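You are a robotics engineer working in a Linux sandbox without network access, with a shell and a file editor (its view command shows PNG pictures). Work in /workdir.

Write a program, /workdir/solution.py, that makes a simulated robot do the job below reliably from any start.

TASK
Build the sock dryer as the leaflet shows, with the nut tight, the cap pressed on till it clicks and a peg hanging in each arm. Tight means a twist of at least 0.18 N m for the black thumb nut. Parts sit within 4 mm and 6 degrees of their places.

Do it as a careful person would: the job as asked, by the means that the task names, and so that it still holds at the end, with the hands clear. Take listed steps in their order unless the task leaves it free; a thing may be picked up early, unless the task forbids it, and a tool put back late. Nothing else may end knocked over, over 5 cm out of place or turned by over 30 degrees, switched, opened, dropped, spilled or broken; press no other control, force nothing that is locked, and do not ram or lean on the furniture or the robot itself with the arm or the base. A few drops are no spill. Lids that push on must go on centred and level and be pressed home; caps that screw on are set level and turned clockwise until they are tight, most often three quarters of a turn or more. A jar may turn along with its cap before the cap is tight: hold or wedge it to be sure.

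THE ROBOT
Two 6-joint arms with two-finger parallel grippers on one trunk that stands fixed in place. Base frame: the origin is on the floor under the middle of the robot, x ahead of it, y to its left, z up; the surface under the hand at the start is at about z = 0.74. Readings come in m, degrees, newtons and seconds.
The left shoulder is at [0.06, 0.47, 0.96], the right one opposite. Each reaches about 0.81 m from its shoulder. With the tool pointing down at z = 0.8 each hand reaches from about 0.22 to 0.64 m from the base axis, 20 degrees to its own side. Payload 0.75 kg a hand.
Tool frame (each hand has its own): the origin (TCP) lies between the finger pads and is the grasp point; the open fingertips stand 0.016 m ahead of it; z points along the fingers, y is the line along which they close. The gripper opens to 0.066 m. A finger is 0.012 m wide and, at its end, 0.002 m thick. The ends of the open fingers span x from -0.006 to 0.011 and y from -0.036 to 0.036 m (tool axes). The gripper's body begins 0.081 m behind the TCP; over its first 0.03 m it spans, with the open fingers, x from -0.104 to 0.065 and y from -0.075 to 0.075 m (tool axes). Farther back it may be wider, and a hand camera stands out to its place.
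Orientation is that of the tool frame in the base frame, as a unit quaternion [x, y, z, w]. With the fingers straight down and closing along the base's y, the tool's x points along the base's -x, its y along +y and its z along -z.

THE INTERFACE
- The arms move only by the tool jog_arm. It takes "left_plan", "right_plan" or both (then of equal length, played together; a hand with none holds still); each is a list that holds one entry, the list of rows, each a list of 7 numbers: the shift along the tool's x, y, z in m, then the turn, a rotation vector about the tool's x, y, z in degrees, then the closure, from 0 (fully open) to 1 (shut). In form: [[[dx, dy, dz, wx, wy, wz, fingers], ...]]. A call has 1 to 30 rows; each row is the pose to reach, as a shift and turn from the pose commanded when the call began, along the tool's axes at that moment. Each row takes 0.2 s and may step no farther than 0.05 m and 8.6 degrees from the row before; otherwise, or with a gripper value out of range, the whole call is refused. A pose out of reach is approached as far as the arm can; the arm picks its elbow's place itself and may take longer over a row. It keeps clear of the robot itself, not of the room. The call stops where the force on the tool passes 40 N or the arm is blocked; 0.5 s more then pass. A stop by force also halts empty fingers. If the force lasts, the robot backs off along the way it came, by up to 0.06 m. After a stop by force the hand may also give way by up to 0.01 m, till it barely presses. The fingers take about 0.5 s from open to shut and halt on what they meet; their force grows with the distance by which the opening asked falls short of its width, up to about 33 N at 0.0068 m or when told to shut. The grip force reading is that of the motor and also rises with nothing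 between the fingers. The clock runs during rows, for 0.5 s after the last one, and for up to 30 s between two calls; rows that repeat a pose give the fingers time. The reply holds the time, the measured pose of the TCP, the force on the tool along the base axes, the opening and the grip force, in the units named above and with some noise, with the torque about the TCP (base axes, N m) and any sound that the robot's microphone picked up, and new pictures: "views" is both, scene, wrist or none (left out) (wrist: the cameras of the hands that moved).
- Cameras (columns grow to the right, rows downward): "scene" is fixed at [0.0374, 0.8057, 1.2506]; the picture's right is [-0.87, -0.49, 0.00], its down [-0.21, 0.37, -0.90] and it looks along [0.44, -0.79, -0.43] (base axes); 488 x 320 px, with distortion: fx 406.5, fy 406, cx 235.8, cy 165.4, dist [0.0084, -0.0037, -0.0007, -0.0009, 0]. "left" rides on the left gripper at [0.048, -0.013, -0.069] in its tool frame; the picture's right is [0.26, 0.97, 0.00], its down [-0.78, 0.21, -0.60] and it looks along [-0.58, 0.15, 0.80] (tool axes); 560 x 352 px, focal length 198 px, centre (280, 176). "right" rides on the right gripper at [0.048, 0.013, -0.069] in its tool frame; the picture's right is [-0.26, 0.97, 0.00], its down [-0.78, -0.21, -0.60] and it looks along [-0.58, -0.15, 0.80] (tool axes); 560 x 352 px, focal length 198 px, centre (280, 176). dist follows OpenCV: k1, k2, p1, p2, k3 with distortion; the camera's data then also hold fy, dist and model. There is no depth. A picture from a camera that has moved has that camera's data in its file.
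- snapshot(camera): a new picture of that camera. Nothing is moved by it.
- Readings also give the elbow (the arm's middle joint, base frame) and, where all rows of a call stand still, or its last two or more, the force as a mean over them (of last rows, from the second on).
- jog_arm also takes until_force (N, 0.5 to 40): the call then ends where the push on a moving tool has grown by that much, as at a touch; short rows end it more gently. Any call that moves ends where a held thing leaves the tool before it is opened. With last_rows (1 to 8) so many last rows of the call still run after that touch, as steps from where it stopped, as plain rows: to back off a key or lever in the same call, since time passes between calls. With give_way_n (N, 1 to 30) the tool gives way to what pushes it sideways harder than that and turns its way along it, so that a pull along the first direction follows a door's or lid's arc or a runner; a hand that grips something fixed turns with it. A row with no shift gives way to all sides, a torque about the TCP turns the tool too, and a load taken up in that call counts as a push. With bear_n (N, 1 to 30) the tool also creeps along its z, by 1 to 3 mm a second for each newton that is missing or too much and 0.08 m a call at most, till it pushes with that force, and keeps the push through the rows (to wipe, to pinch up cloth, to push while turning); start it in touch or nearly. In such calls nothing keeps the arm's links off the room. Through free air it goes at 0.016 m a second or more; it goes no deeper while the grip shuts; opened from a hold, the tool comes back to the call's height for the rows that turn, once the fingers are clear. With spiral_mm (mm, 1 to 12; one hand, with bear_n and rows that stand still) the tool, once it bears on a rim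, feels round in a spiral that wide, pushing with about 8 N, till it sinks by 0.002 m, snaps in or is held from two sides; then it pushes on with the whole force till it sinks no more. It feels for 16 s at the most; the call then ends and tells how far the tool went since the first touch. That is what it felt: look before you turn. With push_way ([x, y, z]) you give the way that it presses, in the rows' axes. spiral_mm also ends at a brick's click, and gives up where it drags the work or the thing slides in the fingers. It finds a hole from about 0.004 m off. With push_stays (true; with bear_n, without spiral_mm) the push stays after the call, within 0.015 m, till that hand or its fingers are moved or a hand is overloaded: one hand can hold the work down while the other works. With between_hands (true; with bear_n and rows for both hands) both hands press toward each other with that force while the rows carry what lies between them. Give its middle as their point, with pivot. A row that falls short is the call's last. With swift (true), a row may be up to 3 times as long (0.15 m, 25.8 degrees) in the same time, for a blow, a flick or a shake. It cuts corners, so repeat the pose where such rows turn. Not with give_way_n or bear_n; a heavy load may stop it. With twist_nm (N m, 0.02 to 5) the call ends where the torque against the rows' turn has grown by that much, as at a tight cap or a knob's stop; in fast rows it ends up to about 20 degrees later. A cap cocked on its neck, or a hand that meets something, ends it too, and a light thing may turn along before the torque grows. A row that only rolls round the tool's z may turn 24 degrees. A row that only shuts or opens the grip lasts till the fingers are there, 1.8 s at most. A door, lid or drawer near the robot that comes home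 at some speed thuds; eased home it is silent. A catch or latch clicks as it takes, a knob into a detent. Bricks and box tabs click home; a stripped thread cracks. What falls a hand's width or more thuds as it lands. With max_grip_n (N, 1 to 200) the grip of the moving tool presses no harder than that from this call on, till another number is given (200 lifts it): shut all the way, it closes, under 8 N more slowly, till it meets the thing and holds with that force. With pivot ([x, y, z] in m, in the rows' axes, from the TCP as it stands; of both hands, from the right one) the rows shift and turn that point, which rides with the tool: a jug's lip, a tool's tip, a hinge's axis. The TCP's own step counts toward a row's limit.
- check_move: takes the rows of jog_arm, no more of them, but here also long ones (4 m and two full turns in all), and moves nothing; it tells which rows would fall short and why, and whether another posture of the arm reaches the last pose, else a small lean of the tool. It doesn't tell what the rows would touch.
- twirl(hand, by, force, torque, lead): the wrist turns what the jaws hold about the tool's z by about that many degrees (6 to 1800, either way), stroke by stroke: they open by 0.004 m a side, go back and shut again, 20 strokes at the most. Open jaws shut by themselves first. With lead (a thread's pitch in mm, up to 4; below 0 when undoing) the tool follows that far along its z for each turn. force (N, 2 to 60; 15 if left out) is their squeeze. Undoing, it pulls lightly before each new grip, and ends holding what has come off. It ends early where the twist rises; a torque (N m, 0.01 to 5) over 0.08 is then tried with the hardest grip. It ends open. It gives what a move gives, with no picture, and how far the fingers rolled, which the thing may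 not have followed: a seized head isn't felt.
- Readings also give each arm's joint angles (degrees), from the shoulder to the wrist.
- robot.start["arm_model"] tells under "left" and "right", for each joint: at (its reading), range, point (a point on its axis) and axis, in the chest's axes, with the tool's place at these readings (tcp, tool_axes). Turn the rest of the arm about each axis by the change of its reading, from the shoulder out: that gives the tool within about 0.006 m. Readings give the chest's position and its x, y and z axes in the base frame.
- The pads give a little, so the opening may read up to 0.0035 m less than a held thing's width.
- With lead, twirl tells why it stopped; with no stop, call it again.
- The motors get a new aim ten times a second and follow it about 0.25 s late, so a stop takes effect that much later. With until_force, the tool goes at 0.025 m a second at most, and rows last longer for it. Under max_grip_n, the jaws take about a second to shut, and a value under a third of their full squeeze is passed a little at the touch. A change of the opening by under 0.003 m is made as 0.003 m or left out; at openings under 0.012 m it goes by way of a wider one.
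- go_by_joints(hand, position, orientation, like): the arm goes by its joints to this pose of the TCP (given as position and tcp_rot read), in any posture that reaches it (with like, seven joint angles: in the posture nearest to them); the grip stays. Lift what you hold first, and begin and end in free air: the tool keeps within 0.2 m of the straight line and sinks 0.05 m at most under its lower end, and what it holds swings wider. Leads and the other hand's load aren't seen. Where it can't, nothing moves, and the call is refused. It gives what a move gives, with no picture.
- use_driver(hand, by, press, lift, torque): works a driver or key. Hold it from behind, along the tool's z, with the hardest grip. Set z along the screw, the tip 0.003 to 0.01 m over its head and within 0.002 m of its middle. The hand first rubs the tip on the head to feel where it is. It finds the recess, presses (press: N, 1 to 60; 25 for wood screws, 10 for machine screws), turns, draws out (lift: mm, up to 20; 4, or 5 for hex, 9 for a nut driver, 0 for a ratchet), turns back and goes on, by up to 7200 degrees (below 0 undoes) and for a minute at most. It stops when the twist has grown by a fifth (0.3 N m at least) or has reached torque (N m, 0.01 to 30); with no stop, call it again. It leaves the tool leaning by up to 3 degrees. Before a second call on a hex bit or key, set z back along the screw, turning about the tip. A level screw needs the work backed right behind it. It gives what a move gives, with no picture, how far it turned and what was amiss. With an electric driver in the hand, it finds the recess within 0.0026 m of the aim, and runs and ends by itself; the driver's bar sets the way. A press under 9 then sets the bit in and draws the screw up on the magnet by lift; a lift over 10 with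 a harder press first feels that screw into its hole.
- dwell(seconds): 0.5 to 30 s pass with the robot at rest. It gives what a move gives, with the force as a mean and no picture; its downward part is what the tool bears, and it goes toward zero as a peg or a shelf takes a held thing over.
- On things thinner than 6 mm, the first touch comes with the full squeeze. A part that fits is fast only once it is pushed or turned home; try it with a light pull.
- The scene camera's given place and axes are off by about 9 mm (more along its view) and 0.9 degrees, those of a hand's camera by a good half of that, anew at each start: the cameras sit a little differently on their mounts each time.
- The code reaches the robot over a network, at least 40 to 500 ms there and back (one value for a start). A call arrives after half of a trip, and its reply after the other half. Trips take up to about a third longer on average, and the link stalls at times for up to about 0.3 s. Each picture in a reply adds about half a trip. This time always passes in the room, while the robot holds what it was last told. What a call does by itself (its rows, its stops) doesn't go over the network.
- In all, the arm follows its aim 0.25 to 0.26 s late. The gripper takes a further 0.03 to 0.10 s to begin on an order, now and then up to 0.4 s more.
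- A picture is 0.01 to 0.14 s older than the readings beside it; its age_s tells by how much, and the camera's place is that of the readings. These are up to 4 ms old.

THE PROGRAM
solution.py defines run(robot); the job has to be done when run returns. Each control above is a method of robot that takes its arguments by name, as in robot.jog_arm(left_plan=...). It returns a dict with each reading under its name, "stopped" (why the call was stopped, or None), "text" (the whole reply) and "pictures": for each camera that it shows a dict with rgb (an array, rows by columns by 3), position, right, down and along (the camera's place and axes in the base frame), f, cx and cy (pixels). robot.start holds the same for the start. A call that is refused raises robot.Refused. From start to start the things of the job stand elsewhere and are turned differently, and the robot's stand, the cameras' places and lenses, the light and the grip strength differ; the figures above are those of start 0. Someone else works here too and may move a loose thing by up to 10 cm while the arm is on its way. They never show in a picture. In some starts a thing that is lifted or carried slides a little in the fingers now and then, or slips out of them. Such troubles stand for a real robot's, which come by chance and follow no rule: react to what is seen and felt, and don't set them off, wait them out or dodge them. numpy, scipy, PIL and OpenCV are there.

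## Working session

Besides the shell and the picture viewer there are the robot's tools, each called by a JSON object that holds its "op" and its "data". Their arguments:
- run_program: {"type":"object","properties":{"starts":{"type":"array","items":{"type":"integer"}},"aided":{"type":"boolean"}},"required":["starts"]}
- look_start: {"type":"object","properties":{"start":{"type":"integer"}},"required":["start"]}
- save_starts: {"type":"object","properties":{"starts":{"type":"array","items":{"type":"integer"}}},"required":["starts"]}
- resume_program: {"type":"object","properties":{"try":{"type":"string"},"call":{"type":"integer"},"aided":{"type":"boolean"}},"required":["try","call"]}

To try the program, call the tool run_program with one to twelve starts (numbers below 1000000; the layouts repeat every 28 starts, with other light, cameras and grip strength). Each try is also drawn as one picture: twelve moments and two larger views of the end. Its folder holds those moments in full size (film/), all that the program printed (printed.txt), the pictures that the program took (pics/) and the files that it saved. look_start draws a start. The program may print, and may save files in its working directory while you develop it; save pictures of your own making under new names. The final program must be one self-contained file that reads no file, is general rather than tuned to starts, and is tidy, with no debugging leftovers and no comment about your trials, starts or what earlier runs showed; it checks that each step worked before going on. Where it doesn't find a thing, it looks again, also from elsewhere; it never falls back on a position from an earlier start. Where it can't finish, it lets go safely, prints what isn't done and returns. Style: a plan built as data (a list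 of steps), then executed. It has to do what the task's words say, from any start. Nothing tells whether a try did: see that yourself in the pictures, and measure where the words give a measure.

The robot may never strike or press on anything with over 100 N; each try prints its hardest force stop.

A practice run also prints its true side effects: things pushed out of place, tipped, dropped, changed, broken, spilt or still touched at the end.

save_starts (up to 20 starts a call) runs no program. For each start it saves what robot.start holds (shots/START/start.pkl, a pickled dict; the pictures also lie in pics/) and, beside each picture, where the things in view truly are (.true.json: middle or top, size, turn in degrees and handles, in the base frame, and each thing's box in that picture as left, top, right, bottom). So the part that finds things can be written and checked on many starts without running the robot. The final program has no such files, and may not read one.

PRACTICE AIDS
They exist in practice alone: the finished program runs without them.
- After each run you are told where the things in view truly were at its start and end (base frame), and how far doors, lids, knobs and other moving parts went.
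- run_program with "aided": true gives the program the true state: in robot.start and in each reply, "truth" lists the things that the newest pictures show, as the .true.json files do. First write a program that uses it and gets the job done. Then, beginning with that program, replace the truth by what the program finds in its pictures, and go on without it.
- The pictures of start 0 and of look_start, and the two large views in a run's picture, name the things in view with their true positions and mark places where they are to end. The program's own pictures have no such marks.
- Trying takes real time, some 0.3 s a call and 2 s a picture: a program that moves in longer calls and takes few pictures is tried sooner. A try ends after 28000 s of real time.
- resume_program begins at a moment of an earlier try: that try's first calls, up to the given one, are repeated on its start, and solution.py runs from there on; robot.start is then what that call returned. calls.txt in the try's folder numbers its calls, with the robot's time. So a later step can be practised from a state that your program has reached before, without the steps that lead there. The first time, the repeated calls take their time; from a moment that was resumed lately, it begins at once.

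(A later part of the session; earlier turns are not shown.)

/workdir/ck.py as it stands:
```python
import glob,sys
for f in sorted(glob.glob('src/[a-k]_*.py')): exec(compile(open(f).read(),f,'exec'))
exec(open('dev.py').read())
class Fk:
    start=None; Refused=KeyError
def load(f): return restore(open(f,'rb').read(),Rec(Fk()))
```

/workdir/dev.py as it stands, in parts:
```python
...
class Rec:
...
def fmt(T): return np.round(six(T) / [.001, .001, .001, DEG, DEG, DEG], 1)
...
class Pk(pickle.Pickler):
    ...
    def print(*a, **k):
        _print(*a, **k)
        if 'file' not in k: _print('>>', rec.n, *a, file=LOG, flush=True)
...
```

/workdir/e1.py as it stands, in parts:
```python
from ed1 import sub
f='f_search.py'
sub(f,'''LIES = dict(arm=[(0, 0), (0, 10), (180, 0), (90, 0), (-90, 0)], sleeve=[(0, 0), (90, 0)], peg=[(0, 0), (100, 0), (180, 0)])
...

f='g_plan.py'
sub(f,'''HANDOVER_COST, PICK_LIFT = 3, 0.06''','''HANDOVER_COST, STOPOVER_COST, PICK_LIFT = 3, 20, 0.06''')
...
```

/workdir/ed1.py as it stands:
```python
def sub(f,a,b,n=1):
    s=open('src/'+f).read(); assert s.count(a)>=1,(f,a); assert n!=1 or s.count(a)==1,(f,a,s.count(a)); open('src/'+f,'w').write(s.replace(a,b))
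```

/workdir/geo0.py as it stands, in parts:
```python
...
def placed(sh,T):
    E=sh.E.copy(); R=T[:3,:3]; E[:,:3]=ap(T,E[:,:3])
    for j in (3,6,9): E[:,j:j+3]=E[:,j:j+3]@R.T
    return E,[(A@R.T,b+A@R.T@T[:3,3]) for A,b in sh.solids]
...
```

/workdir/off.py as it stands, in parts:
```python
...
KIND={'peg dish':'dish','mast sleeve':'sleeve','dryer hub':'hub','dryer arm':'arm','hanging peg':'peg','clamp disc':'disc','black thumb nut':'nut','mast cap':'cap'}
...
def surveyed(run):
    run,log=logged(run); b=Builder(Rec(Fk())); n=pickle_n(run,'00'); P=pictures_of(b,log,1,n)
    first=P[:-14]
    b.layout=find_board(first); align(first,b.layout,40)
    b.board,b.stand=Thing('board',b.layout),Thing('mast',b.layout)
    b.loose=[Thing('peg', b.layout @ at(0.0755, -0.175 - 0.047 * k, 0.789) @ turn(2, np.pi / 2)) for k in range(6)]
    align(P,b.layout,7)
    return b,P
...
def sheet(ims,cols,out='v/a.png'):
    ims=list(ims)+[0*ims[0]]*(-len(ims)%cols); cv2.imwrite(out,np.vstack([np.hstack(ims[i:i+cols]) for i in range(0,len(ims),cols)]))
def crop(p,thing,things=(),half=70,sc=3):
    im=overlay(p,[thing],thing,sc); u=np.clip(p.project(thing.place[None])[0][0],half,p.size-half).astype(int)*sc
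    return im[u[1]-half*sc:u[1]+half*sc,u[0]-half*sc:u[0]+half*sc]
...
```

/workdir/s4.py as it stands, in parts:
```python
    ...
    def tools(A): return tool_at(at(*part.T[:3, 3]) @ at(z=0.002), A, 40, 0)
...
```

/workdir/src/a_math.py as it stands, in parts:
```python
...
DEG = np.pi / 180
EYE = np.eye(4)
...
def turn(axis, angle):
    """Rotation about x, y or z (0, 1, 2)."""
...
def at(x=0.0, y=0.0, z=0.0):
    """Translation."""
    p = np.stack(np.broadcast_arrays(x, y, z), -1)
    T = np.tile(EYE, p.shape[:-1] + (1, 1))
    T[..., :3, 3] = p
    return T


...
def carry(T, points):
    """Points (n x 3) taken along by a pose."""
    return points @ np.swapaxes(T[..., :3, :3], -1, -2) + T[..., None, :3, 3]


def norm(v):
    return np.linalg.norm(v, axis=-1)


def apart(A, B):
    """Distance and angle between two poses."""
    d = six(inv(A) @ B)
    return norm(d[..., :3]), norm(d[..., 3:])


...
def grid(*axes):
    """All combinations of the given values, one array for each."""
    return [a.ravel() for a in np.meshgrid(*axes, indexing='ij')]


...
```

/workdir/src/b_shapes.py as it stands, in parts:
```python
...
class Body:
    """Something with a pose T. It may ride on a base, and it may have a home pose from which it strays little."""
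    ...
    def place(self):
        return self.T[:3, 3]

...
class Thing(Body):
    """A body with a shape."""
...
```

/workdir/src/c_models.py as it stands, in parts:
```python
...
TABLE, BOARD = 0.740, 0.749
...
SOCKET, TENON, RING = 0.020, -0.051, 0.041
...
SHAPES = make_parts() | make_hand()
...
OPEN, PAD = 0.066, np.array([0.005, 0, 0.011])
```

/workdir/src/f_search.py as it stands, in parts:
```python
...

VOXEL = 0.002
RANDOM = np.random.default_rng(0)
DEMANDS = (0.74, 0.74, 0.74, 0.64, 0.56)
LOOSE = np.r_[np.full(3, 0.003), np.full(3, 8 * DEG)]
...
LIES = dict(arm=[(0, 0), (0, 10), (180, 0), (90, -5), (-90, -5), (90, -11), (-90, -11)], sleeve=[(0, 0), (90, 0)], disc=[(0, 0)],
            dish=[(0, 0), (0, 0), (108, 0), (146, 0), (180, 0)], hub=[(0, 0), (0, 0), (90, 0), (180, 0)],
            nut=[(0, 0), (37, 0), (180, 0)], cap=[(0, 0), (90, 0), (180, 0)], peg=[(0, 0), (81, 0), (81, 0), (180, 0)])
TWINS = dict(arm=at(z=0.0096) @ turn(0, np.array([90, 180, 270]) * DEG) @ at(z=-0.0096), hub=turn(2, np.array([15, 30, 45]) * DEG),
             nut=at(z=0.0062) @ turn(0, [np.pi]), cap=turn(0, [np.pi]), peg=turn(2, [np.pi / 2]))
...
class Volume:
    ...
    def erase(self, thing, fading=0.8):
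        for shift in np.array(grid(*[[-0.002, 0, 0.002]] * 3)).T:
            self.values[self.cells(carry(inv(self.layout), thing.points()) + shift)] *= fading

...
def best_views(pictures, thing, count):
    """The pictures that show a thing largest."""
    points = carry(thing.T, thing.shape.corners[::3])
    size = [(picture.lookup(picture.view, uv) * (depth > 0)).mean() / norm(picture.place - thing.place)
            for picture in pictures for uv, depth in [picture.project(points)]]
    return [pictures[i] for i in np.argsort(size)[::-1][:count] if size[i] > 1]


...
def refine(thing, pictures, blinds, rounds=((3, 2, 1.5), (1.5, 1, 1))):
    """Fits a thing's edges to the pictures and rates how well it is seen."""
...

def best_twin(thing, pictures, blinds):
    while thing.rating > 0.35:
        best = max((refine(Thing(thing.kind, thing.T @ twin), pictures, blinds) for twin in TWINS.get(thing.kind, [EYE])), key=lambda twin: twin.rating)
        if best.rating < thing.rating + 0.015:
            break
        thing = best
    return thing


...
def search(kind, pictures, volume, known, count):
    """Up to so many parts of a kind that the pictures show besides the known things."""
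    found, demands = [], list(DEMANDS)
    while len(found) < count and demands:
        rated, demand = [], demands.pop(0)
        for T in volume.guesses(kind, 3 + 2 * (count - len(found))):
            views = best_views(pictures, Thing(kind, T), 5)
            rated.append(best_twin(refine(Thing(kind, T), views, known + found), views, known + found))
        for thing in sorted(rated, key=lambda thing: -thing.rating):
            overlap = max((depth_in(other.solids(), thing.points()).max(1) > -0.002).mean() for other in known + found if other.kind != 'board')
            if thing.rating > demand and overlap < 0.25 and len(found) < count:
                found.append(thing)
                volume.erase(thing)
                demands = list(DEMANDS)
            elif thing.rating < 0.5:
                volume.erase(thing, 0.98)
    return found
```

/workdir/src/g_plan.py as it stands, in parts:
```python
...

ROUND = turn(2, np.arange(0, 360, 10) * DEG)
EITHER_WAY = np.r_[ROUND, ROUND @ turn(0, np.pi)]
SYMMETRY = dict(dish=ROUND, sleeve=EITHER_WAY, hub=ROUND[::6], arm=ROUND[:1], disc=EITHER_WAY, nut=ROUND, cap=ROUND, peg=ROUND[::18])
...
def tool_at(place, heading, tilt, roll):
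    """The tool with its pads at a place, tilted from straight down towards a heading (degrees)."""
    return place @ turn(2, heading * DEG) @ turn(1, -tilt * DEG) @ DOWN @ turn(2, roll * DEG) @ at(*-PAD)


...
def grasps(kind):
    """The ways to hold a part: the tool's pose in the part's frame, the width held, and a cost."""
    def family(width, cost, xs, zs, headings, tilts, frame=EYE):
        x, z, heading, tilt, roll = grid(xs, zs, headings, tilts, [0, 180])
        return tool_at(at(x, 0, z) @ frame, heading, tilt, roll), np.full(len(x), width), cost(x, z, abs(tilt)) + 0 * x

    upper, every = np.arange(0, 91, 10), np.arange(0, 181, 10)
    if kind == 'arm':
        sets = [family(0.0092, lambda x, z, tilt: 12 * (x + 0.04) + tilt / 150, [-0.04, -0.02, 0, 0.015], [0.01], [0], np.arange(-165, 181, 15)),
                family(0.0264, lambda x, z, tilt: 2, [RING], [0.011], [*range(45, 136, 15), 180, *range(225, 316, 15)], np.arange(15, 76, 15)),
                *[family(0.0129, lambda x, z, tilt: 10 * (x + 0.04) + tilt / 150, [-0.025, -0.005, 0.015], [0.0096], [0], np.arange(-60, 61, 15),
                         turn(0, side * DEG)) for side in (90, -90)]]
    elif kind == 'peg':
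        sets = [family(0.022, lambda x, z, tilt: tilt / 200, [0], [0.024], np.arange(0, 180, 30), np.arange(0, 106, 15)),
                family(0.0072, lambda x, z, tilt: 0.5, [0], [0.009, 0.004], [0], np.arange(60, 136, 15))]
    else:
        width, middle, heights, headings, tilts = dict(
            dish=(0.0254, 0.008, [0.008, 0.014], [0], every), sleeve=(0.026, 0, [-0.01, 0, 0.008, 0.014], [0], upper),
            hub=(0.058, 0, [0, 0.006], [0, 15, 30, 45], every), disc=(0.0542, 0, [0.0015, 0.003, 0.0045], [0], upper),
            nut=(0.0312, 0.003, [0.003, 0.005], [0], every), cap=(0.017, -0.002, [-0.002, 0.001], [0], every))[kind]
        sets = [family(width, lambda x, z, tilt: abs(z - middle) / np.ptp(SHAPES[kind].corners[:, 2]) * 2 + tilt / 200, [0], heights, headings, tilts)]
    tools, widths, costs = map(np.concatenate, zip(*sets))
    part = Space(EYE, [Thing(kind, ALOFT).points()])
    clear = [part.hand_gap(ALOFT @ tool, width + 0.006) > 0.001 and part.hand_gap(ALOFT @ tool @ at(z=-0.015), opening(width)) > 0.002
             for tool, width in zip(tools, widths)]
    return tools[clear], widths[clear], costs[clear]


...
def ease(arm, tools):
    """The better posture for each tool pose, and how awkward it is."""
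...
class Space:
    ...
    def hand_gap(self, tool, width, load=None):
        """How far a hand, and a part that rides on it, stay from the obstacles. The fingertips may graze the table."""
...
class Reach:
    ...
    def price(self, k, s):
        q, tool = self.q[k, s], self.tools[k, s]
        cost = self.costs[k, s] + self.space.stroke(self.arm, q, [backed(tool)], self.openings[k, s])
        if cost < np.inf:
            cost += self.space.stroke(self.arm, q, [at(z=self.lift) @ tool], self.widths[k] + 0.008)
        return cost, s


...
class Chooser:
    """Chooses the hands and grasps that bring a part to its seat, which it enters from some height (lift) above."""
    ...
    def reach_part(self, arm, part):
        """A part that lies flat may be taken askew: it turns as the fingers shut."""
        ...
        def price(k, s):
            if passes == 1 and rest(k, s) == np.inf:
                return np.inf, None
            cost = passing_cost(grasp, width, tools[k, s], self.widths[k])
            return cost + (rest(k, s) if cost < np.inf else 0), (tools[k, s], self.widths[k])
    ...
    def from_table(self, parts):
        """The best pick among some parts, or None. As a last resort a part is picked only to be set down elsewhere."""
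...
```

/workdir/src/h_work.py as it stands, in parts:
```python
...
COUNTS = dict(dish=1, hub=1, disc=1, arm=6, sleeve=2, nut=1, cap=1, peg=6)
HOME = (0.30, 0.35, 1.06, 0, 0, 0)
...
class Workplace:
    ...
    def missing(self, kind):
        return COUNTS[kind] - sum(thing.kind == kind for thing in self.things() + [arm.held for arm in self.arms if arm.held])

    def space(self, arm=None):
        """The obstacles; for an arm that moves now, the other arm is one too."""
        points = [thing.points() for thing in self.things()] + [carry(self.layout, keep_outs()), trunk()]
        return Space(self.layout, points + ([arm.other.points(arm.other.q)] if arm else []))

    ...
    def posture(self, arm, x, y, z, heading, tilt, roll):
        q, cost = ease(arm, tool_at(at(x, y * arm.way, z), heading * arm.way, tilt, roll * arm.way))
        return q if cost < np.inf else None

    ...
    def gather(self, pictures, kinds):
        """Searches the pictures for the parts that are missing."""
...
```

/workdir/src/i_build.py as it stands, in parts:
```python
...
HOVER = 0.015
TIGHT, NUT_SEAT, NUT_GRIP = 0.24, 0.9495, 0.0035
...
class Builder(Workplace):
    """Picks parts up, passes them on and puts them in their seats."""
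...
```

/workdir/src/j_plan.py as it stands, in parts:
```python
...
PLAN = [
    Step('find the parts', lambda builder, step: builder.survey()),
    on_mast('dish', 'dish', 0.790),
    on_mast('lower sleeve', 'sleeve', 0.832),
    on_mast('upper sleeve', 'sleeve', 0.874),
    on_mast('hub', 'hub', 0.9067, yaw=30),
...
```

```bash
cd /workdir && export OMP_NUM_THREADS=1 OPENBLAS_NUM_THREADS=1 && cat > e2.py <<'E'
from ed1 import sub
f='f_search.py'
sub(f,'''def best_twin(thing, pictures, blinds):
    while thing.rating > 0.35:
        best = max((refine(Thing(thing.kind, thing.T @ twin), pictures, blinds) for twin in TWINS.get(thing.kind, [EYE])), key=lambda twin: twin.rating)
''','''def best_twin(thing, pictures, blinds):
    """The best fit among the poses that look like a thing's; a small part may lie any way."""
    while thing.rating > 0.3:
        twins = list(thing.T @ TWINS.get(thing.kind, [EYE]))
        if thing.kind in ('cap', 'nut', 'sleeve') and thing.rating < 0.78:
            twins += [at(*thing.place) @ spin @ turn(0, roll * DEG) for roll, _ in LIES[thing.kind] for spin in ROUND[::3 if roll % 180 else 36]]
        best = max((refine(Thing(thing.kind, twin), pictures, blinds) for twin in twins), key=lambda twin: twin.rating)
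''')
sub('g_plan.py','''ROUND = turn(2, np.arange(0, 360, 10) * DEG)
''','')
sub(f,'''VOXEL = 0.002
''','''VOXEL = 0.002
ROUND = turn(2, np.arange(0, 360, 10) * DEG)
''')
E
python3 e2.py; cat > t36.py <<'E'
from off import *
import off
b,P=surveyed('026_start4'); os.chdir('/tmp'); b.gather(P,COUNTS); b.gather(P,COUNTS); os.chdir('/workdir')
b.loose=[t for t in b.loose if not(t.kind=='arm' and t.place[1]>.33)]
G=sys.modules['ck'].__dict__; old=G['best_twin']
def bt(t,p,bl):
    r=old(t,p,bl); print('  guess',round(t.rating,2),fmt(t.T),'->',round(r.rating,2),fmt(r.T)); return r
G['best_twin']=bt
os.chdir('/tmp'); b.gather(P,['arm']); os.chdir('/workdir')
print(fmt(b.layout))
c=b.loose[-1]; V=best_views(P,c,5)
sheet([crop(p,c,half=70,sc=3) for p in V[:4]],4)
E
python3 t36.py
```

```text
   gather 0 24 dish:0.95 hub:0.97 disc:0.96 arm:0.91 arm:0.88 arm:0.87 arm:0.84 arm:0.82 arm:0.64 sleeve:0.81 sleeve:0.80 nut:0.93 cap:0.92 missing []
   gather 0 24 missing []
  guess 0.4 [513.5 360.7 757.9 -98.   22.  -35. ] -> 0.62 [515.  360.3 754.6 -86.9  18.4 -34.7]
  guess 0.56 [525.5 376.3 755.8  86.8 -34.9 -17.8] -> 0.64 [515.  360.3 754.8 -87.1  18.2 -34.8]
  guess 0.39 [ 524.   377.2  758.5  -47.6 -122.9  101.7] -> 0.39 [ 524.   377.2  758.5  -47.6 -122.9  101.7]
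  guess 0.61 [550.1 228.7 768.6  -0.3  -1.7  -4.8] -> 0.84 [550.6 228.9 768.1  -0.2  -0.1  -4.2]
  guess 0.21 [500.6 377.1 763.   43.  153.7  27.8] -> 0.21 [500.6 377.1 763.   43.  153.7  27.8]
  guess 0.43 [513.9 360.7 758.5 -96.2  18.9 -37.2] -> 0.64 [515.  360.3 754.8 -87.1  18.1 -34.8]
  guess 0.23 [517.1 373.  761.1  55.9 162.8 -11.2] -> 0.23 [517.1 373.  761.1  55.9 162.8 -11.2]
  guess 0.18 [ 507.8  380.   757.9  -54.8 -171.1    9.4] -> 0.18 [ 507.8  380.   757.9  -54.8 -171.1    9.4]
  guess 0.62 [548.  183.1 768.2  -0.4  -0.4  -3.9] -> 0.88 [547.5 183.  768.1  -0.5  -0.1  -4. ]
  guess 0.2 [515.7 367.7 755.2  -1.9   6.3 147.9] -> 0.2 [515.7 367.7 755.2  -1.9   6.3 147.9]
  guess 0.63 [514.9 360.3 754.6 -86.9  18.3 -34.6] -> 0.63 [514.9 360.3 754.6 -86.9  18.3 -34.6]
  guess 0.58 [525.5 376.3 755.8  86.8 -34.9 -17.9] -> 0.63 [515.  360.3 754.8 -87.   18.1 -34.8]
  guess 0.48 [ 554.5  230.2  783.9 -178.8    3.4    4.9] -> 0.6 [553.2 230.1 764.6  -0.8   2.8  -2.9]
  guess 0.49 [ 668.4 -260.6  755.7   91.   -76.5  -44.9] -> 0.49 [ 668.4 -260.6  755.7   91.   -76.5  -44.9]
  guess 0.19 [519.8 366.7 768.7  41.2 162.6  -5.8] -> 0.19 [519.8 366.7 768.7  41.2 162.6  -5.8]
  guess 0.49 [513.9 361.1 754.9 -86.   16.5 -36.3] -> 0.63 [515.  360.3 754.8 -87.1  18.2 -34.8]
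  guess 0.51 [524.9 376.8 755.9  85.8 -35.7 -17.2] -> 0.63 [514.9 360.3 754.8 -87.2  18.2 -34.8]
  guess 0.37 [ 523.6  377.7  757.9  -50.6 -115.   111.8] -> 0.43 [513.  361.9 755.7  15.7 103.  101.1]
  guess 0.32 [ 680.2 -376.5  746.1  -61.7   44.9  -69.8] -> 0.48 [ 697.2 -372.7  753.9   97.8  -87.1  -37.3]
  guess 0.26 [ 537.3  100.2  774.3  -10.  -123.6  121.9] -> 0.26 [ 537.3  100.2  774.3  -10.  -123.6  121.9]
  guess 0.61 [514.8 360.4 754.8 -87.2  18.1 -35. ] -> 0.61 [514.8 360.4 754.8 -87.2  18.1 -35. ]
  guess 0.45 [538.7 229.8 768.1  -0.4   2.1  -2.6] -> 0.52 [541.7 230.2 766.7   0.3   3.1  -2.6]
  guess 0.21 [514.5 368.6 762.4  39.8 162.1  23.4] -> 0.21 [514.5 368.6 762.4  39.8 162.1  23.4]
  guess 0.2 [519.2 365.5 753.2 -11.1   4.8 -26.5] -> 0.2 [519.2 365.5 753.2 -11.1   4.8 -26.5]
  guess 0.45 [540.2  91.6 765.6  -0.2   2.5  -3.1] -> 0.88 [541.1  91.3 767.8  -0.3  -0.2  -4. ]
   gather 0 24 arm:0.61@[0.515 0.36  0.755] up 0.0 missing []
[480. -80.   0.   0.   0.  -4.]
```

View /workdir/v/a.png

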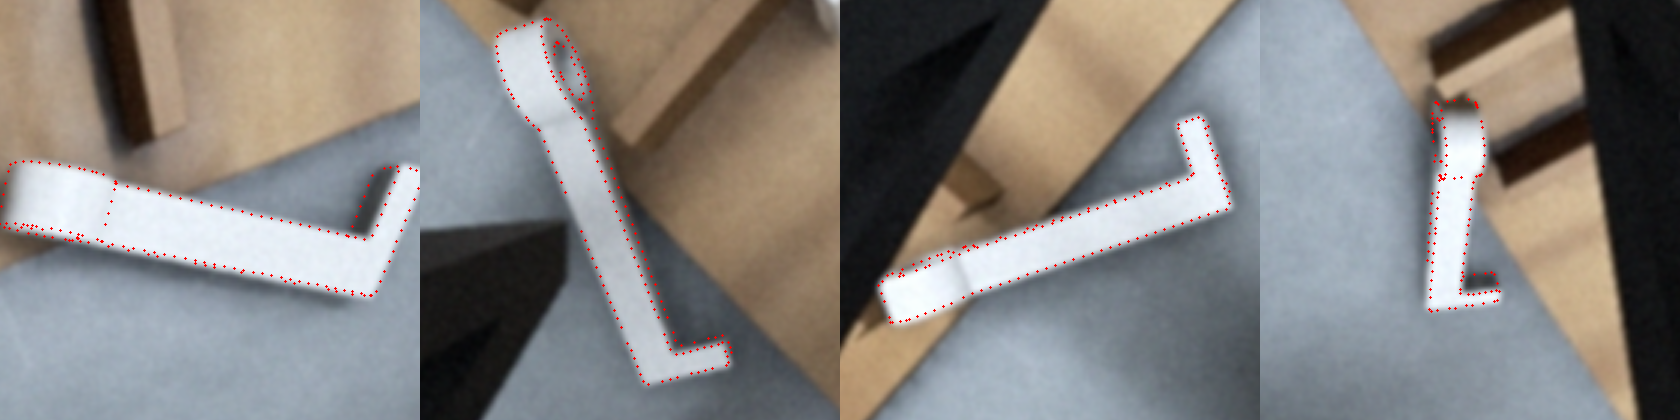

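```bash
cd /workdir && export OMP_NUM_THREADS=1 OPENBLAS_NUM_THREADS=1 && cat > e3.py <<'E'
from ed1 import sub
f='f_search.py'
sub(f,'''    found, demands = [], list(DEMANDS)
    while len(found) < count and demands:
        rated, demand = [], demands.pop(0)
''','''    found, rated, demands = [], [], list(DEMANDS)
    while len(found) < count and demands:
        demand = demands.pop(0)
''')
sub(f,'''views, known + found), views, known + found))
''','''views, known + found), views, known + found))
            if rated[-1].rating < 0.5:
                volume.erase(rated[-1], 0.98)
        rated = [thing for thing in rated if thing.rating > min(DEMANDS)]
''')
sub(f,'''            elif thing.rating < 0.5:
                volume.erase(thing, 0.98)
''','')
E
python3 e3.py; sed -n '/^def search/,$p' src/f_search.py; cat > t37.py <<'E'
from off import *
b=load('runs/026_start17/ck_09.pkl'); step=PLAN[9]; seat=Body(step.seat,b.placed['hub'])
for a in b.arms: a.trail=[]
part=[t for t in b.loose if t.kind=='arm'][0]; print(fmt(part.T), np.round(part.T[:3,:3],2))
c=Chooser(b.space(),b.arms,'arm',seat.T,step.depth+HOVER); arm=b.arms[0]
holds,R=c.reach_part(arm,part)
for k,s in zip(*np.nonzero(R.costs<np.inf)):
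    T=R.tools[k,s]; print(k,s,c.widths[k],np.round(carry(c.tools[k],PAD[None])[0],3),np.round(T[:3,2],2),round(R.costs[k,s],1),np.round(R.q[k,s]/DEG),round(1000*c.space.hand_gap(T,R.openings[k,s]),1),R.price(k,s)[0])
c.from_table([part])
E
python3 t37.py
```

```text
def search(kind, pictures, volume, known, count):
    """Up to so many parts of a kind that the pictures show besides the known things."""
    found, rated, demands = [], [], list(DEMANDS)
    while len(found) < count and demands:
        demand = demands.pop(0)
        for T in volume.guesses(kind, 3 + 2 * (count - len(found))):
            views = best_views(pictures, Thing(kind, T), 5)
            rated.append(best_twin(refine(Thing(kind, T), views, known + found), views, known + found))
            if rated[-1].rating < 0.5:
                volume.erase(rated[-1], 0.98)
        rated = [thing for thing in rated if thing.rating > min(DEMANDS)]
        for thing in sorted(rated, key=lambda thing: -thing.rating):
            overlap = max((depth_in(other.solids(), thing.points()).max(1) > -0.002).mean() for other in known + found if other.kind != 'board')
            if thing.rating > demand and overlap < 0.25 and len(found) < count:
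                found.append(thing)
                volume.erase(thing)
                demands = list(DEMANDS)
    return found
[701.5 135.5 747.6  -8.8   6.9  82.2] [[ 0.13 -0.99 -0.01]
 [ 0.98  0.13  0.18]
 [-0.18 -0.03  0.98]]
49 8 0.0092 [-0.02  0.    0.01] [ 0.57 -0.59 -0.57] 6.1 [-25.  68.  48. -56.  22.  75.] -8.3 inf
87 8 0.0092 [0.   0.   0.01] [ 0.57 -0.59 -0.57] 5.8 [-23.  67.  50. -61.  23.  81.] -8.3 inf
```

```bash
cd /workdir && export OMP_NUM_THREADS=1 OPENBLAS_NUM_THREADS=1 && cat > t37.py <<'E'
from off import *
b=load('runs/026_start17/ck_09.pkl'); arm=b.arms[0]
part=[t for t in b.loose if t.kind=='arm'][0]; S=b.space()
print(np.round(arm.errors[:6]/[.001,.001,.001,DEG,DEG,DEG],1),np.round(arm.errors[6:18]/DEG,1))
for x in (-.04,-.02,0,.015,RING):
    h,t,r=grid(np.arange(-90,20,5),np.arange(20,81,5),[0,180])
    p=carry(part.T,np.array([[x,0,.0105]]))[0]
    T=tool_at(at(*p),h,t,r); q,c=ease(arm,T); ok=np.nonzero(c<np.inf)[0]
    print(x,np.round(p,3),len(ok),'headings',sorted(set(h[ok].tolist())))
    for hh in sorted(set(h[ok]))[:7]:
        print('    ',hh,[(int(t[i]),int(r[i]),[round(1000*S.hand_gap(T[i],w)) for w in(.036,.048,.06)]) for i in ok if h[i]==hh])
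E
python3 t37.py | cut -c1-330
```

```text
[-0.6  2.9  1.7 -0.1 -0.2  0.9] [ 0.   0.6 -0.4 -3.  -1.  -1.9  0.  -0.1  0.1 -0.  -0.6  0. ]
-0.04 [0.696 0.098 0.765] 19 headings [-45, -40, -35, -30, -25, -20, -15]
     -45 [(60, 0, [-12, -12, -12]), (65, 0, [-12, -12, -12])]
     -40 [(50, 180, [-9, -9, -9]), (55, 0, [-9, -9, -9]), (60, 0, [-15, -15, -15]), (65, 0, [-15, -15, -15])]
     -35 [(50, 180, [-14, -14, -14]), (55, 0, [-11, -11, -11]), (65, 0, [-16, -16, -16])]
     -30 [(50, 0, [-4, -4, -4]), (55, 0, [-11, -11, -11])]
     -25 [(50, 180, [-17, -17, -17]), (55, 0, [-11, -11, -11]), (65, 0, [-16, -16, -16])]
     -20 [(50, 180, [-17, -17, -17]), (55, 0, [-11, -11, -11]), (60, 0, [-16, -16, -16]), (65, 0, [-16, -16, -16])]
     -15 [(60, 0, [-14, -14, -14])]
-0.02 [0.699 0.118 0.761] 27 headings [-45, -40, -35, -30, -25, -20, -15, -10]
     -45 [(50, 180, [-14, -14, -14]), (55, 0, [-9, -9, -9]), (60, 0, [-11, -11, -11])]
     -40 [(50, 0, [-6, -6, -6]), (50, 180, [-9, -9, -9]), (55, 0, [-11, -11, -11]), (60, 0, [-13, -13, -13])]
     -35 [(45, 180, [-6, -6, -6]), (50, 0, [-6, -6, -6]), (50, 180, [-14, -14, -14]), (55, 0, [-12, -12, -12]), (60, 0, [-16, -16, -16])]
     -30 [(50, 0, [-6, -6, -6])]
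     -25 [(45, 180, [-11, -11, -11]), (50, 0, [-6, -6, -6]), (50, 180, [-19, -19, -19]), (55, 0, [-14, -14, -14])]
     -20 [(45, 180, [-11, -11, -11]), (50, 0, [-6, -6, -6]), (50, 180, [-19, -19, -19]), (55, 0, [-14, -14, -14]), (60, 0, [-16, -16, -16])]
     -15 [(50, 0, [-6, -6, -6]), (50, 180, [-19, -19, -19]), (55, 0, [-14, -14, -14]), (60, 0, [-16, -16, -16])]
0 [0.701 0.137 0.758] 40 headings [-50, -45, -40, -35, -30, -25, -20, -15, -10, -5]
     -50 [(55, 0, [-6, -6, -6]), (60, 0, [-6, -6, -6])]
     -45 [(50, 0, [-4, -4, -4]), (50, 180, [-16, -16, -16]), (55, 0, [-9, -9, -9]), (60, 0, [-9, -9, -9])]
     -40 [(45, 180, [-6, -6, -6]), (50, 0, [-6, -6, -6]), (50, 180, [-11, -11, -11]), (55, 0, [-11, -11, -11]), (60, 0, [-12, -12, -12])]
     -35 [(45, 0, [-4, -4, -4]), (45, 180, [-6, -6, -6]), (50, 0, [-9, -9, -9]), (50, 180, [-14, -14, -14]), (55, 0, [-14, -14, -14]), (60, 0, [-14, -14, -14])]
     -30 [(45, 0, [-4, -4, -4]), (50, 0, [-9, -9, -9]), (50, 180, [-18, -18, -18])]
     -25 [(45, 0, [-4, -4, -4]), (50, 0, [-9, -9, -9]), (50, 180, [-21, -21, -21])]
     -20 [(45, 0, [-4, -4, -4]), (45, 180, [-14, -14, -14]), (50, 0, [-9, -9, -9]), (50, 180, [-22, -22, -22]), (55, 0, [-16, -16, -16]), (60, 0, [-16, -16, -16])]
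0.015 [0.703 0.152 0.755] 43 headings [-50, -45, -40, -35, -30, -25, -20, -15, -10, -5]
     -50 [(55, 0, [-4, -4, -4]), (60, 0, [-9, -9, -9])]
     -45 [(45, 180, [-14, -14, -14]), (50, 0, [-4, -4, -4]), (55, 0, [-7, -7, -7]), (60, 0, [-9, -9, -9])]
     -40 [(45, 0, [-2, -2, -2]), (45, 180, [-8, -8, -8]), (50, 0, [-6, -6, -6]), (55, 0, [-9, -9, -9]), (60, 0, [-9, -9, -9])]
     -35 [(40, 180, [-2, -2, -1]), (45, 0, [-4, -4, -4]), (45, 180, [-6, -6, -6]), (50, 0, [-9, -9, -9]), (55, 0, [-13, -13, -13]), (60, 0, [-13, -13, -13])]
     -30 [(40, 180, [-4, -4, -4]), (45, 0, [-6, -6, -6]), (45, 180, [-10, -10, -10]), (50, 0, [-9, -9, -9])]
     -25 [(45, 0, [-6, -6, -6]), (50, 0, [-11, -11, -11])]
     -20 [(40, 180, [-6, -6, -6]), (45, 0, [-6, -6, -6]), (45, 180, [-14, -14, -14]), (50, 0, [-11, -11, -11]), (55, 0, [-16, -16, -16]), (60, 0, [-16, -16, -16])]
0.041 [0.707 0.177 0.751] 49 headings [-50, -45, -40, -35, -30, -25, -20, -15, -10, -5, 0]
     -50 [(50, 0, [-1, -1, -1]), (55, 0, [-5, -5, -5])]
     -45 [(45, 0, [0, 1, 1]), (45, 180, [-17, -17, -17]), (50, 0, [-4, -4, -4]), (55, 0, [-5, -5, -5])]
     -40 [(40, 180, [-6, -6, -6]), (45, 0, [-1, -1, -1]), (45, 180, [-11, -11, -11]), (50, 0, [-7, -7, -7]), (55, 0, [-8, -8, -8])]
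     -35 [(40, 0, [0, 1, 1]), (40, 180, [-1, -1, -1]), (45, 0, [-4, -4, -4]), (45, 180, [-8, -8, -8]), (50, 0, [-9, -9, -9]), (55, 0, [-11, -11, -11])]
     -30 [(40, 0, [-1, -1, -1]), (40, 180, [-2, -2, -2]), (45, 0, [-6, -6, -6]), (45, 180, [-11, -11, -11]), (50, 0, [-11, -11, -11])]
     -25 [(40, 0, [-1, -1, -1]), (45, 0, [-6, -6, -6]), (50, 0, [-12, -12, -12])]
     -20 [(40, 0, [-2, -2, -2]), (40, 180, [-7, -7, -7]), (45, 0, [-9, -9, -9]), (45, 180, [-16, -16, -16]), (50, 0, [-14, -14, -14])]
```

```bash
cd /workdir && cat t27.py; ls shots/0 shots/0/pics; head -c 900 shots/0/pics/*scene*.true.json
```

```text
from ck import *
import time
Fk.start=pickle.load(open('shots/0/start.pkl','rb'))
spots=[(.485,-.08),(.535,-.03),(.485,-.03),(.435,.02),(.535,.02),(.485,-.13),(.485,.02),(.535,-.08),(.535,-.13),(.585,.02)]
for x,y in spots[int(sys.argv[1])::8]:
    b=Builder(Rec(Fk())); b.layout=at(x,y); b.board,b.stand=Thing('board',b.layout),Thing('mast',b.layout)
    for a in b.arms: a.q=b.posture(a,*HOME)
    b.loose=[Thing('peg', b.layout @ at(0.0755, -0.175 - 0.047 * k, 0.789) @ turn(2, np.pi / 2)) for k in range(6)]
    out=[];t=time.time()
    for step in PLAN[1:]:
        if step.action is Builder.tighten:
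            nut,space=b.placed['nut'],b.space()
            for arm in b.arms:
                cost,swing=swings(space,arm,nut.place+[0,0,NUT_GRIP])
                if swing:
                    oc,q=bracing(space.plus(*[arm.points(q, OPEN) for q in swing[0][::2]]), arm.other, b.stand.T)
                    out.append(f'[{arm.side[0]} swing {cost:.1f} span {np.ptp(swing[1])} tilt {swing[2]} brace {oc:.1f}]')
                else: out.append(f'[{arm.side[0]} none]')
            continue
        seat=Body(step.seat,b.placed.get(step.base,b.stand))
        c=Chooser(b.space(),b.arms,step.kind,seat.T,step.depth+HOVER)
        out.append(f'{step.name[:2]}{step.name[-1]} '+'/'.join(f'{c.least_end(a):.1f}' for a in b.arms))
        b.placed[step.name]=Thing(step.kind,step.seat if step.kind!='nut' else at(z=NUT_SEAT),seat.base)
    print((x,y),f'{time.time()-t:.0f}s',' '.join(out),flush=True)
shots/0:
pics
start.pkl

shots/0/pics:
000_left.json
000_left.png
000_left.true.json
000_right.json
000_right.png
000_right.true.json
000_scene.json
000_scene.png
000_scene.true.json
{"time_s": 0.0, "things": [{"name": "peg dish", "centre": [0.388, 0.349, 0.77], "size": [0.09, 0.09, 0.042], "yaw": -117.0, "tilt": 0, "foot_top_z": [0.749, 0.791], "box": [166, 258, 219, 300]}, {"name": "mast sleeve", "centre": [0.296, 0.277, 0.77], "size": [0.026, 0.026, 0.042], "yaw": 25.0, "tilt": 0, "foot_top_z": [0.749, 0.791], "box": [251, 254, 266, 282]}, {"name": "mast sleeve", "centre": [0.618, 0.274, 0.77], "size": [0.026, 0.026, 0.042], "yaw": -71.0, "tilt": 0, "foot_top_z": [0.749, 0.791], "box": [119, 207, 133, 230]}, {"name": "dryer hub", "centre": [0.339, -0.248, 0.761], "size": [0.058, 0.058, 0.024], "yaw": 121.0, "tilt": 0, "foot_top_z": [0.749, 0.773], "box": [319, 153, 340, 169]}, {"name": "dryer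 arm", "centre": [0.529, 0.358, 0.754], "size": [0.11, 0.026, 0.032], "yaw": -111.0, "tilt": 88, "foot_top_z": [0.732, 0.777], "box": [100, 237, 155, 281]}, {"name": "hanging 
```

```bash
cd /workdir && export OMP_NUM_THREADS=1 OPENBLAS_NUM_THREADS=1 && cat > e4.py <<'E'
from ed1 import sub
f='g_plan.py'
sub(f,'''family(0.0264, lambda x, z, tilt: 2, [RING], [0.011], [*range(45, 136, 15), 180, *range(225, 316, 15)], np.arange(15, 76, 15)),''',
'''family(0.0264, lambda x, z, tilt: 200 * z, [RING], [0.011, 0.015], [135, 155, 180, 205, 225], np.arange(15, 76, 7.5)),''')
E
python3 e4.py; cat > t38.py <<'E'
from off import *
import json
G=sys.modules['ck'].__dict__
Fk.start=pickle.load(open('shots/0/start.pkl','rb'))
def truth(s):
    T=[]
    for f in glob.glob(f'shots/{s}/pics/*.true.json'):
        for t in json.load(open(f))['things']:
            if t['name'] in KIND and not any(u['name']==t['name'] and norm(np.array(u['centre'])-t['centre'])<.006 for u in T): T.append(t)
    return T
def world(s,flip=1):
    T=truth(s); pegs=[t['centre'] for t in T if t['name']=='hanging peg']
    b=Builder(Rec(Fk())); b.layout=at(pegs[0][0]-.076,max(p[1] for p in pegs)+.175); b.board,b.stand=Thing('board',b.layout),Thing('mast',b.layout)
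    for a in b.arms: a.q=b.posture(a,*HOME)
    b.loose=[Thing('peg', b.layout @ at(0.0755, -0.175 - 0.047 * k, 0.789) @ turn(2, np.pi / 2)) for k in range(6)]
    for t in T:
        k,tl=KIND[t['name']],t['tilt']
        if k=='peg': continue
        R=EYE if tl<3 else turn(1,tl*DEG) if tl<30 else turn(0,np.pi) if tl>150 else turn(1,-5*DEG*(k=='arm'))@turn(0,flip*90*DEG)
        th=Thing(k,at(*t['centre'])@turn(2,t['yaw']*DEG)@R)
        if k=='arm' and 30<tl<150 and t['size'][2]>0: pass
        b.loose.append(th)
    for k,(x,y) in dict(disc=(.0,-.25),nut=(-.08,-.22),cap=(-.02,-.14)).items():
        if b.missing(k): b.loose.append(Thing(k,b.layout@at(x,y,BOARD-SHAPES[k].corners[:,2].min())))
    return b
if __name__=='__main__':
  G['say']=lambda *a:None
  oc=G['cheapest']; last=[0]
  def ch(bounds,price,patience=10**6):
    r=oc(bounds,price,patience)
    if np.ndim(bounds)==3: last[0]=r[0]
    return r
  G['cheapest']=ch
  kinds=sys.argv[2].split(',')
  for s in eval(sys.argv[1]):
    b=world(s); out=[]; t=time.time()
    for step in PLAN[1:]:
        if step.action is Builder.tighten: continue
        seat=Body(step.seat,b.placed.get(step.base,b.stand)); parts=[p for p in b.loose if p.kind==step.kind]
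        if step.kind in kinds:
            p=Chooser(b.space(),b.arms,step.kind,seat.T,step.depth+HOVER).from_table(parts)
            out.append(f'{step.name[:2]}{step.name[-1]} '+(f'{p.arm.side[0]}{last[0]:.0f}'+(f'/sk{apart(p.aim,p.grasp)[1]/DEG:.0f}' if apart(p.aim,p.grasp)[1]>.01 else '')+('R' if p.width==.0264 else '') if p else f'NONE{[np.round(x.place,3) for x in parts]}'))
            if p: parts=[p.part]
        if parts: b.loose.remove(parts[0])
        b.placed[step.name]=Thing(step.kind,step.seat if step.kind!='nut' else at(z=NUT_SEAT),seat.base)
    print(s,f'{time.time()-t:.0f}s',' '.join(out),flush=True)
E
(timeout 560 python3 t38.py "[17,1,0,14,8,26,19,22]" arm,sleeve,dish > o1.txt 2>&1 &  timeout 560 python3 t38.py "[11,4,18,20,6,13,23,2,3]" arm,sleeve,dish > o2.txt 2>&1; wait); cat o1.txt o2.txt
```

```text
17 33s dih l1 loe r1 upe l1 ar1 l5R ar2 l4 ar3 l4 ar4 l4 ar5 l4 ar6 NONE[array([0.697, 0.135, 0.748])]
1 42s dih l1 loe l1 upe l1 ar1 l6 ar2 l4 ar3 l4 ar4 l4 ar5 l5 ar6 l7/sk15
0 28s dih l1 loe l1 upe l2 ar1 l1 ar2 l4 ar3 l4 ar4 l4 ar5 l5 ar6 l5
14 45s dih l1 loe l1 upe l1 ar1 l5 ar2 l4 ar3 l3R ar4 l4 ar5 l4 ar6 l7/sk15
8 49s dih l1 loe l1 upe r0 ar1 l5 ar2 l4 ar3 l3R ar4 l4 ar5 l5 ar6 l7/sk15
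26 27s dih l1 loe l1 upe l1 ar1 l7R ar2 l4 ar3 l3 ar4 l4 ar5 l4 ar6 NONE[array([0.737, 0.331, 0.749])]
19 38s dih l2 loe r1 upe r1 ar1 l3 ar2 l4 ar3 l2 ar4 l4 ar5 l4 ar6 l5
22 24s dih l1 loe l1 upe l1 ar1 l7R ar2 l3 ar3 l6 ar4 l4 ar5 l9/sk15 ar6 NONE[array([0.58 , 0.197, 0.758])]
11 31s dih r1 loe r1 upe l1 ar1 r3 ar2 l4 ar3 l4 ar4 l4 ar5 l4 ar6 l7/sk15
4 36s dih l1 loe l1 upe l2 ar1 l3 ar2 l4 ar3 l2 ar4 l4 ar5 l4 ar6 l5
18 44s dih l1 loe l1 upe l4 ar1 l1 ar2 l4 ar3 l3 ar4 l4 ar5 l4 ar6 l5
20 50s dih l2 loe l1 upe l5 ar1 l5 ar2 l4 ar3 l4 ar4 l4 ar5 l4 ar6 l5
6 55s dih l1 loe r1 upe r1 ar1 l5 ar2 l4 ar3 l3 ar4 l4 ar5 l4 ar6 l5
13 32s dih l1 loe l1 upe l1 ar1 l5R ar2 l4 ar3 l5 ar4 l4 ar5 l4 ar6 NONE[array([0.695, 0.276, 0.749])]
23 41s dih l20 loe r1 upe l1 ar1 r2 ar2 l4 ar3 l4 ar4 l4 ar5 l4 ar6 l5
2 50s dih l1 loe l1 upe l1 ar1 l5 ar2 l4 ar3 l2 ar4 l4 ar5 l4 ar6 l5
3 37s dih l1 loe l1 upe l2 ar1 l6R ar2 l4 ar3 l5 ar4 l4 ar5 l4 ar6 l5
```

```bash
cd /workdir && export OMP_NUM_THREADS=1 OPENBLAS_NUM_THREADS=1 && grep -n "0.0264" src/g_plan.py && cat > t39.py <<'E'
from t38 import *
for s in (13,26,22,23):
    T=truth(s); b=world(s); print(s,b.layout[:2,3])
    for t in T:
        if t['name']!='hanging peg': print('   ',t['name'],t['centre'],t['yaw'],t['tilt'],t['foot_top_z'])
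E
python3 t39.py
```

```text
40:                family(0.0264, lambda x, z, tilt: 200 * z, [RING], [0.011, 0.015], [135, 155, 180, 205, 225], np.arange(15, 76, 7.5)),
13 [ 0.535 -0.027]
    peg dish [0.356, 0.408, 0.77] 60.0 0 [0.749, 0.791]
    mast sleeve [0.471, 0.378, 0.77] -29.0 0 [0.749, 0.791]
    mast sleeve [0.463, 0.262, 0.77] 82.0 0 [0.749, 0.791]
    dryer hub [0.359, -0.239, 0.761] 45.0 0 [0.749, 0.773]
    dryer arm [0.504, 0.463, 0.752] 103.0 15 [0.723, 0.782]
    dryer arm [0.584, 0.379, 0.768] 0.0 0 [0.752, 0.784]
    dryer arm [0.584, 0.333, 0.768] 0.0 0 [0.752, 0.784]
    dryer arm [0.584, 0.287, 0.768] 0.0 0 [0.752, 0.784]
    dryer arm [0.573, 0.205, 0.768] 126.0 0 [0.752, 0.784]
    dryer arm [0.695, 0.276, 0.749] 96.0 90 [0.732, 0.767]
    clamp disc [0.476, -0.241, 0.753] -84.0 0 [0.749, 0.758]
26 [0.585 0.02 ]
    peg dish [0.4, 0.346, 0.77] -94.0 0 [0.749, 0.791]
    mast sleeve [0.48, 0.304, 0.77] -111.0 0 [0.749, 0.791]
    mast sleeve [0.432, 0.227, 0.77] -175.0 0 [0.749, 0.791]
    dryer hub [0.595, -0.144, 0.761] 43.0 0 [0.749, 0.773]
    dryer arm [0.633, 0.402, 0.768] -167.0 0 [0.752, 0.784]
    dryer arm [0.548, 0.358, 0.757] 92.0 10 [0.731, 0.782]
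    dryer arm [0.634, 0.333, 0.768] 0.0 0 [0.752, 0.784]
    dryer arm [0.634, 0.287, 0.768] 0.0 0 [0.752, 0.784]
    dryer arm [0.54, 0.497, 0.748] 29.0 10 [0.722, 0.773]
    dryer arm [0.737, 0.331, 0.749] 93.0 90 [0.732, 0.767]
22 [0.535 0.02 ]
    peg dish [0.44, 0.404, 0.77] -91.0 0 [0.749, 0.791]
    mast sleeve [0.376, 0.28, 0.77] 124.0 0 [0.749, 0.791]
    mast sleeve [0.702, 0.212, 0.761] -70.0 0 [0.74, 0.782]
    dryer hub [0.513, -0.167, 0.761] 133.0 0 [0.749, 0.773]
    dryer arm [0.604, 0.455, 0.757] -7.0 11 [0.73, 0.783]
    dryer arm [0.584, 0.379, 0.768] 0.0 0 [0.752, 0.784]
    dryer arm [0.461, 0.476, 0.748] 0.0 10 [0.722, 0.773]
    dryer arm [0.584, 0.287, 0.768] 0.0 0 [0.752, 0.784]
    dryer arm [0.58, 0.197, 0.758] 98.0 90 [0.741, 0.776]
    dryer arm [0.713, 0.357, 0.756] -72.0 180 [0.74, 0.772]
23 [ 0.535 -0.13 ]
    peg dish [0.434, 0.259, 0.77] -80.0 0 [0.749, 0.791]
    mast sleeve [0.547, 0.349, 0.752] -2.0 90 [0.735, 0.769]
    mast sleeve [0.459, 0.113, 0.77] 103.0 0 [0.749, 0.791]
    dryer hub [0.494, -0.299, 0.761] -90.0 0 [0.749, 0.773]
    dryer arm [0.584, 0.275, 0.768] 0.0 0 [0.752, 0.784]
    dryer arm [0.584, 0.229, 0.768] 0.0 0 [0.752, 0.784]
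    dryer arm [0.373, 0.136, 0.752] 21.0 5 [0.731, 0.773]
    dryer arm [0.584, 0.137, 0.768] 0.0 0 [0.752, 0.784]
    dryer arm [0.584, 0.091, 0.768] 0.0 0 [0.752, 0.784]
    dryer arm [0.584, 0.045, 0.768] 0.0 0 [0.752, 0.784]
```

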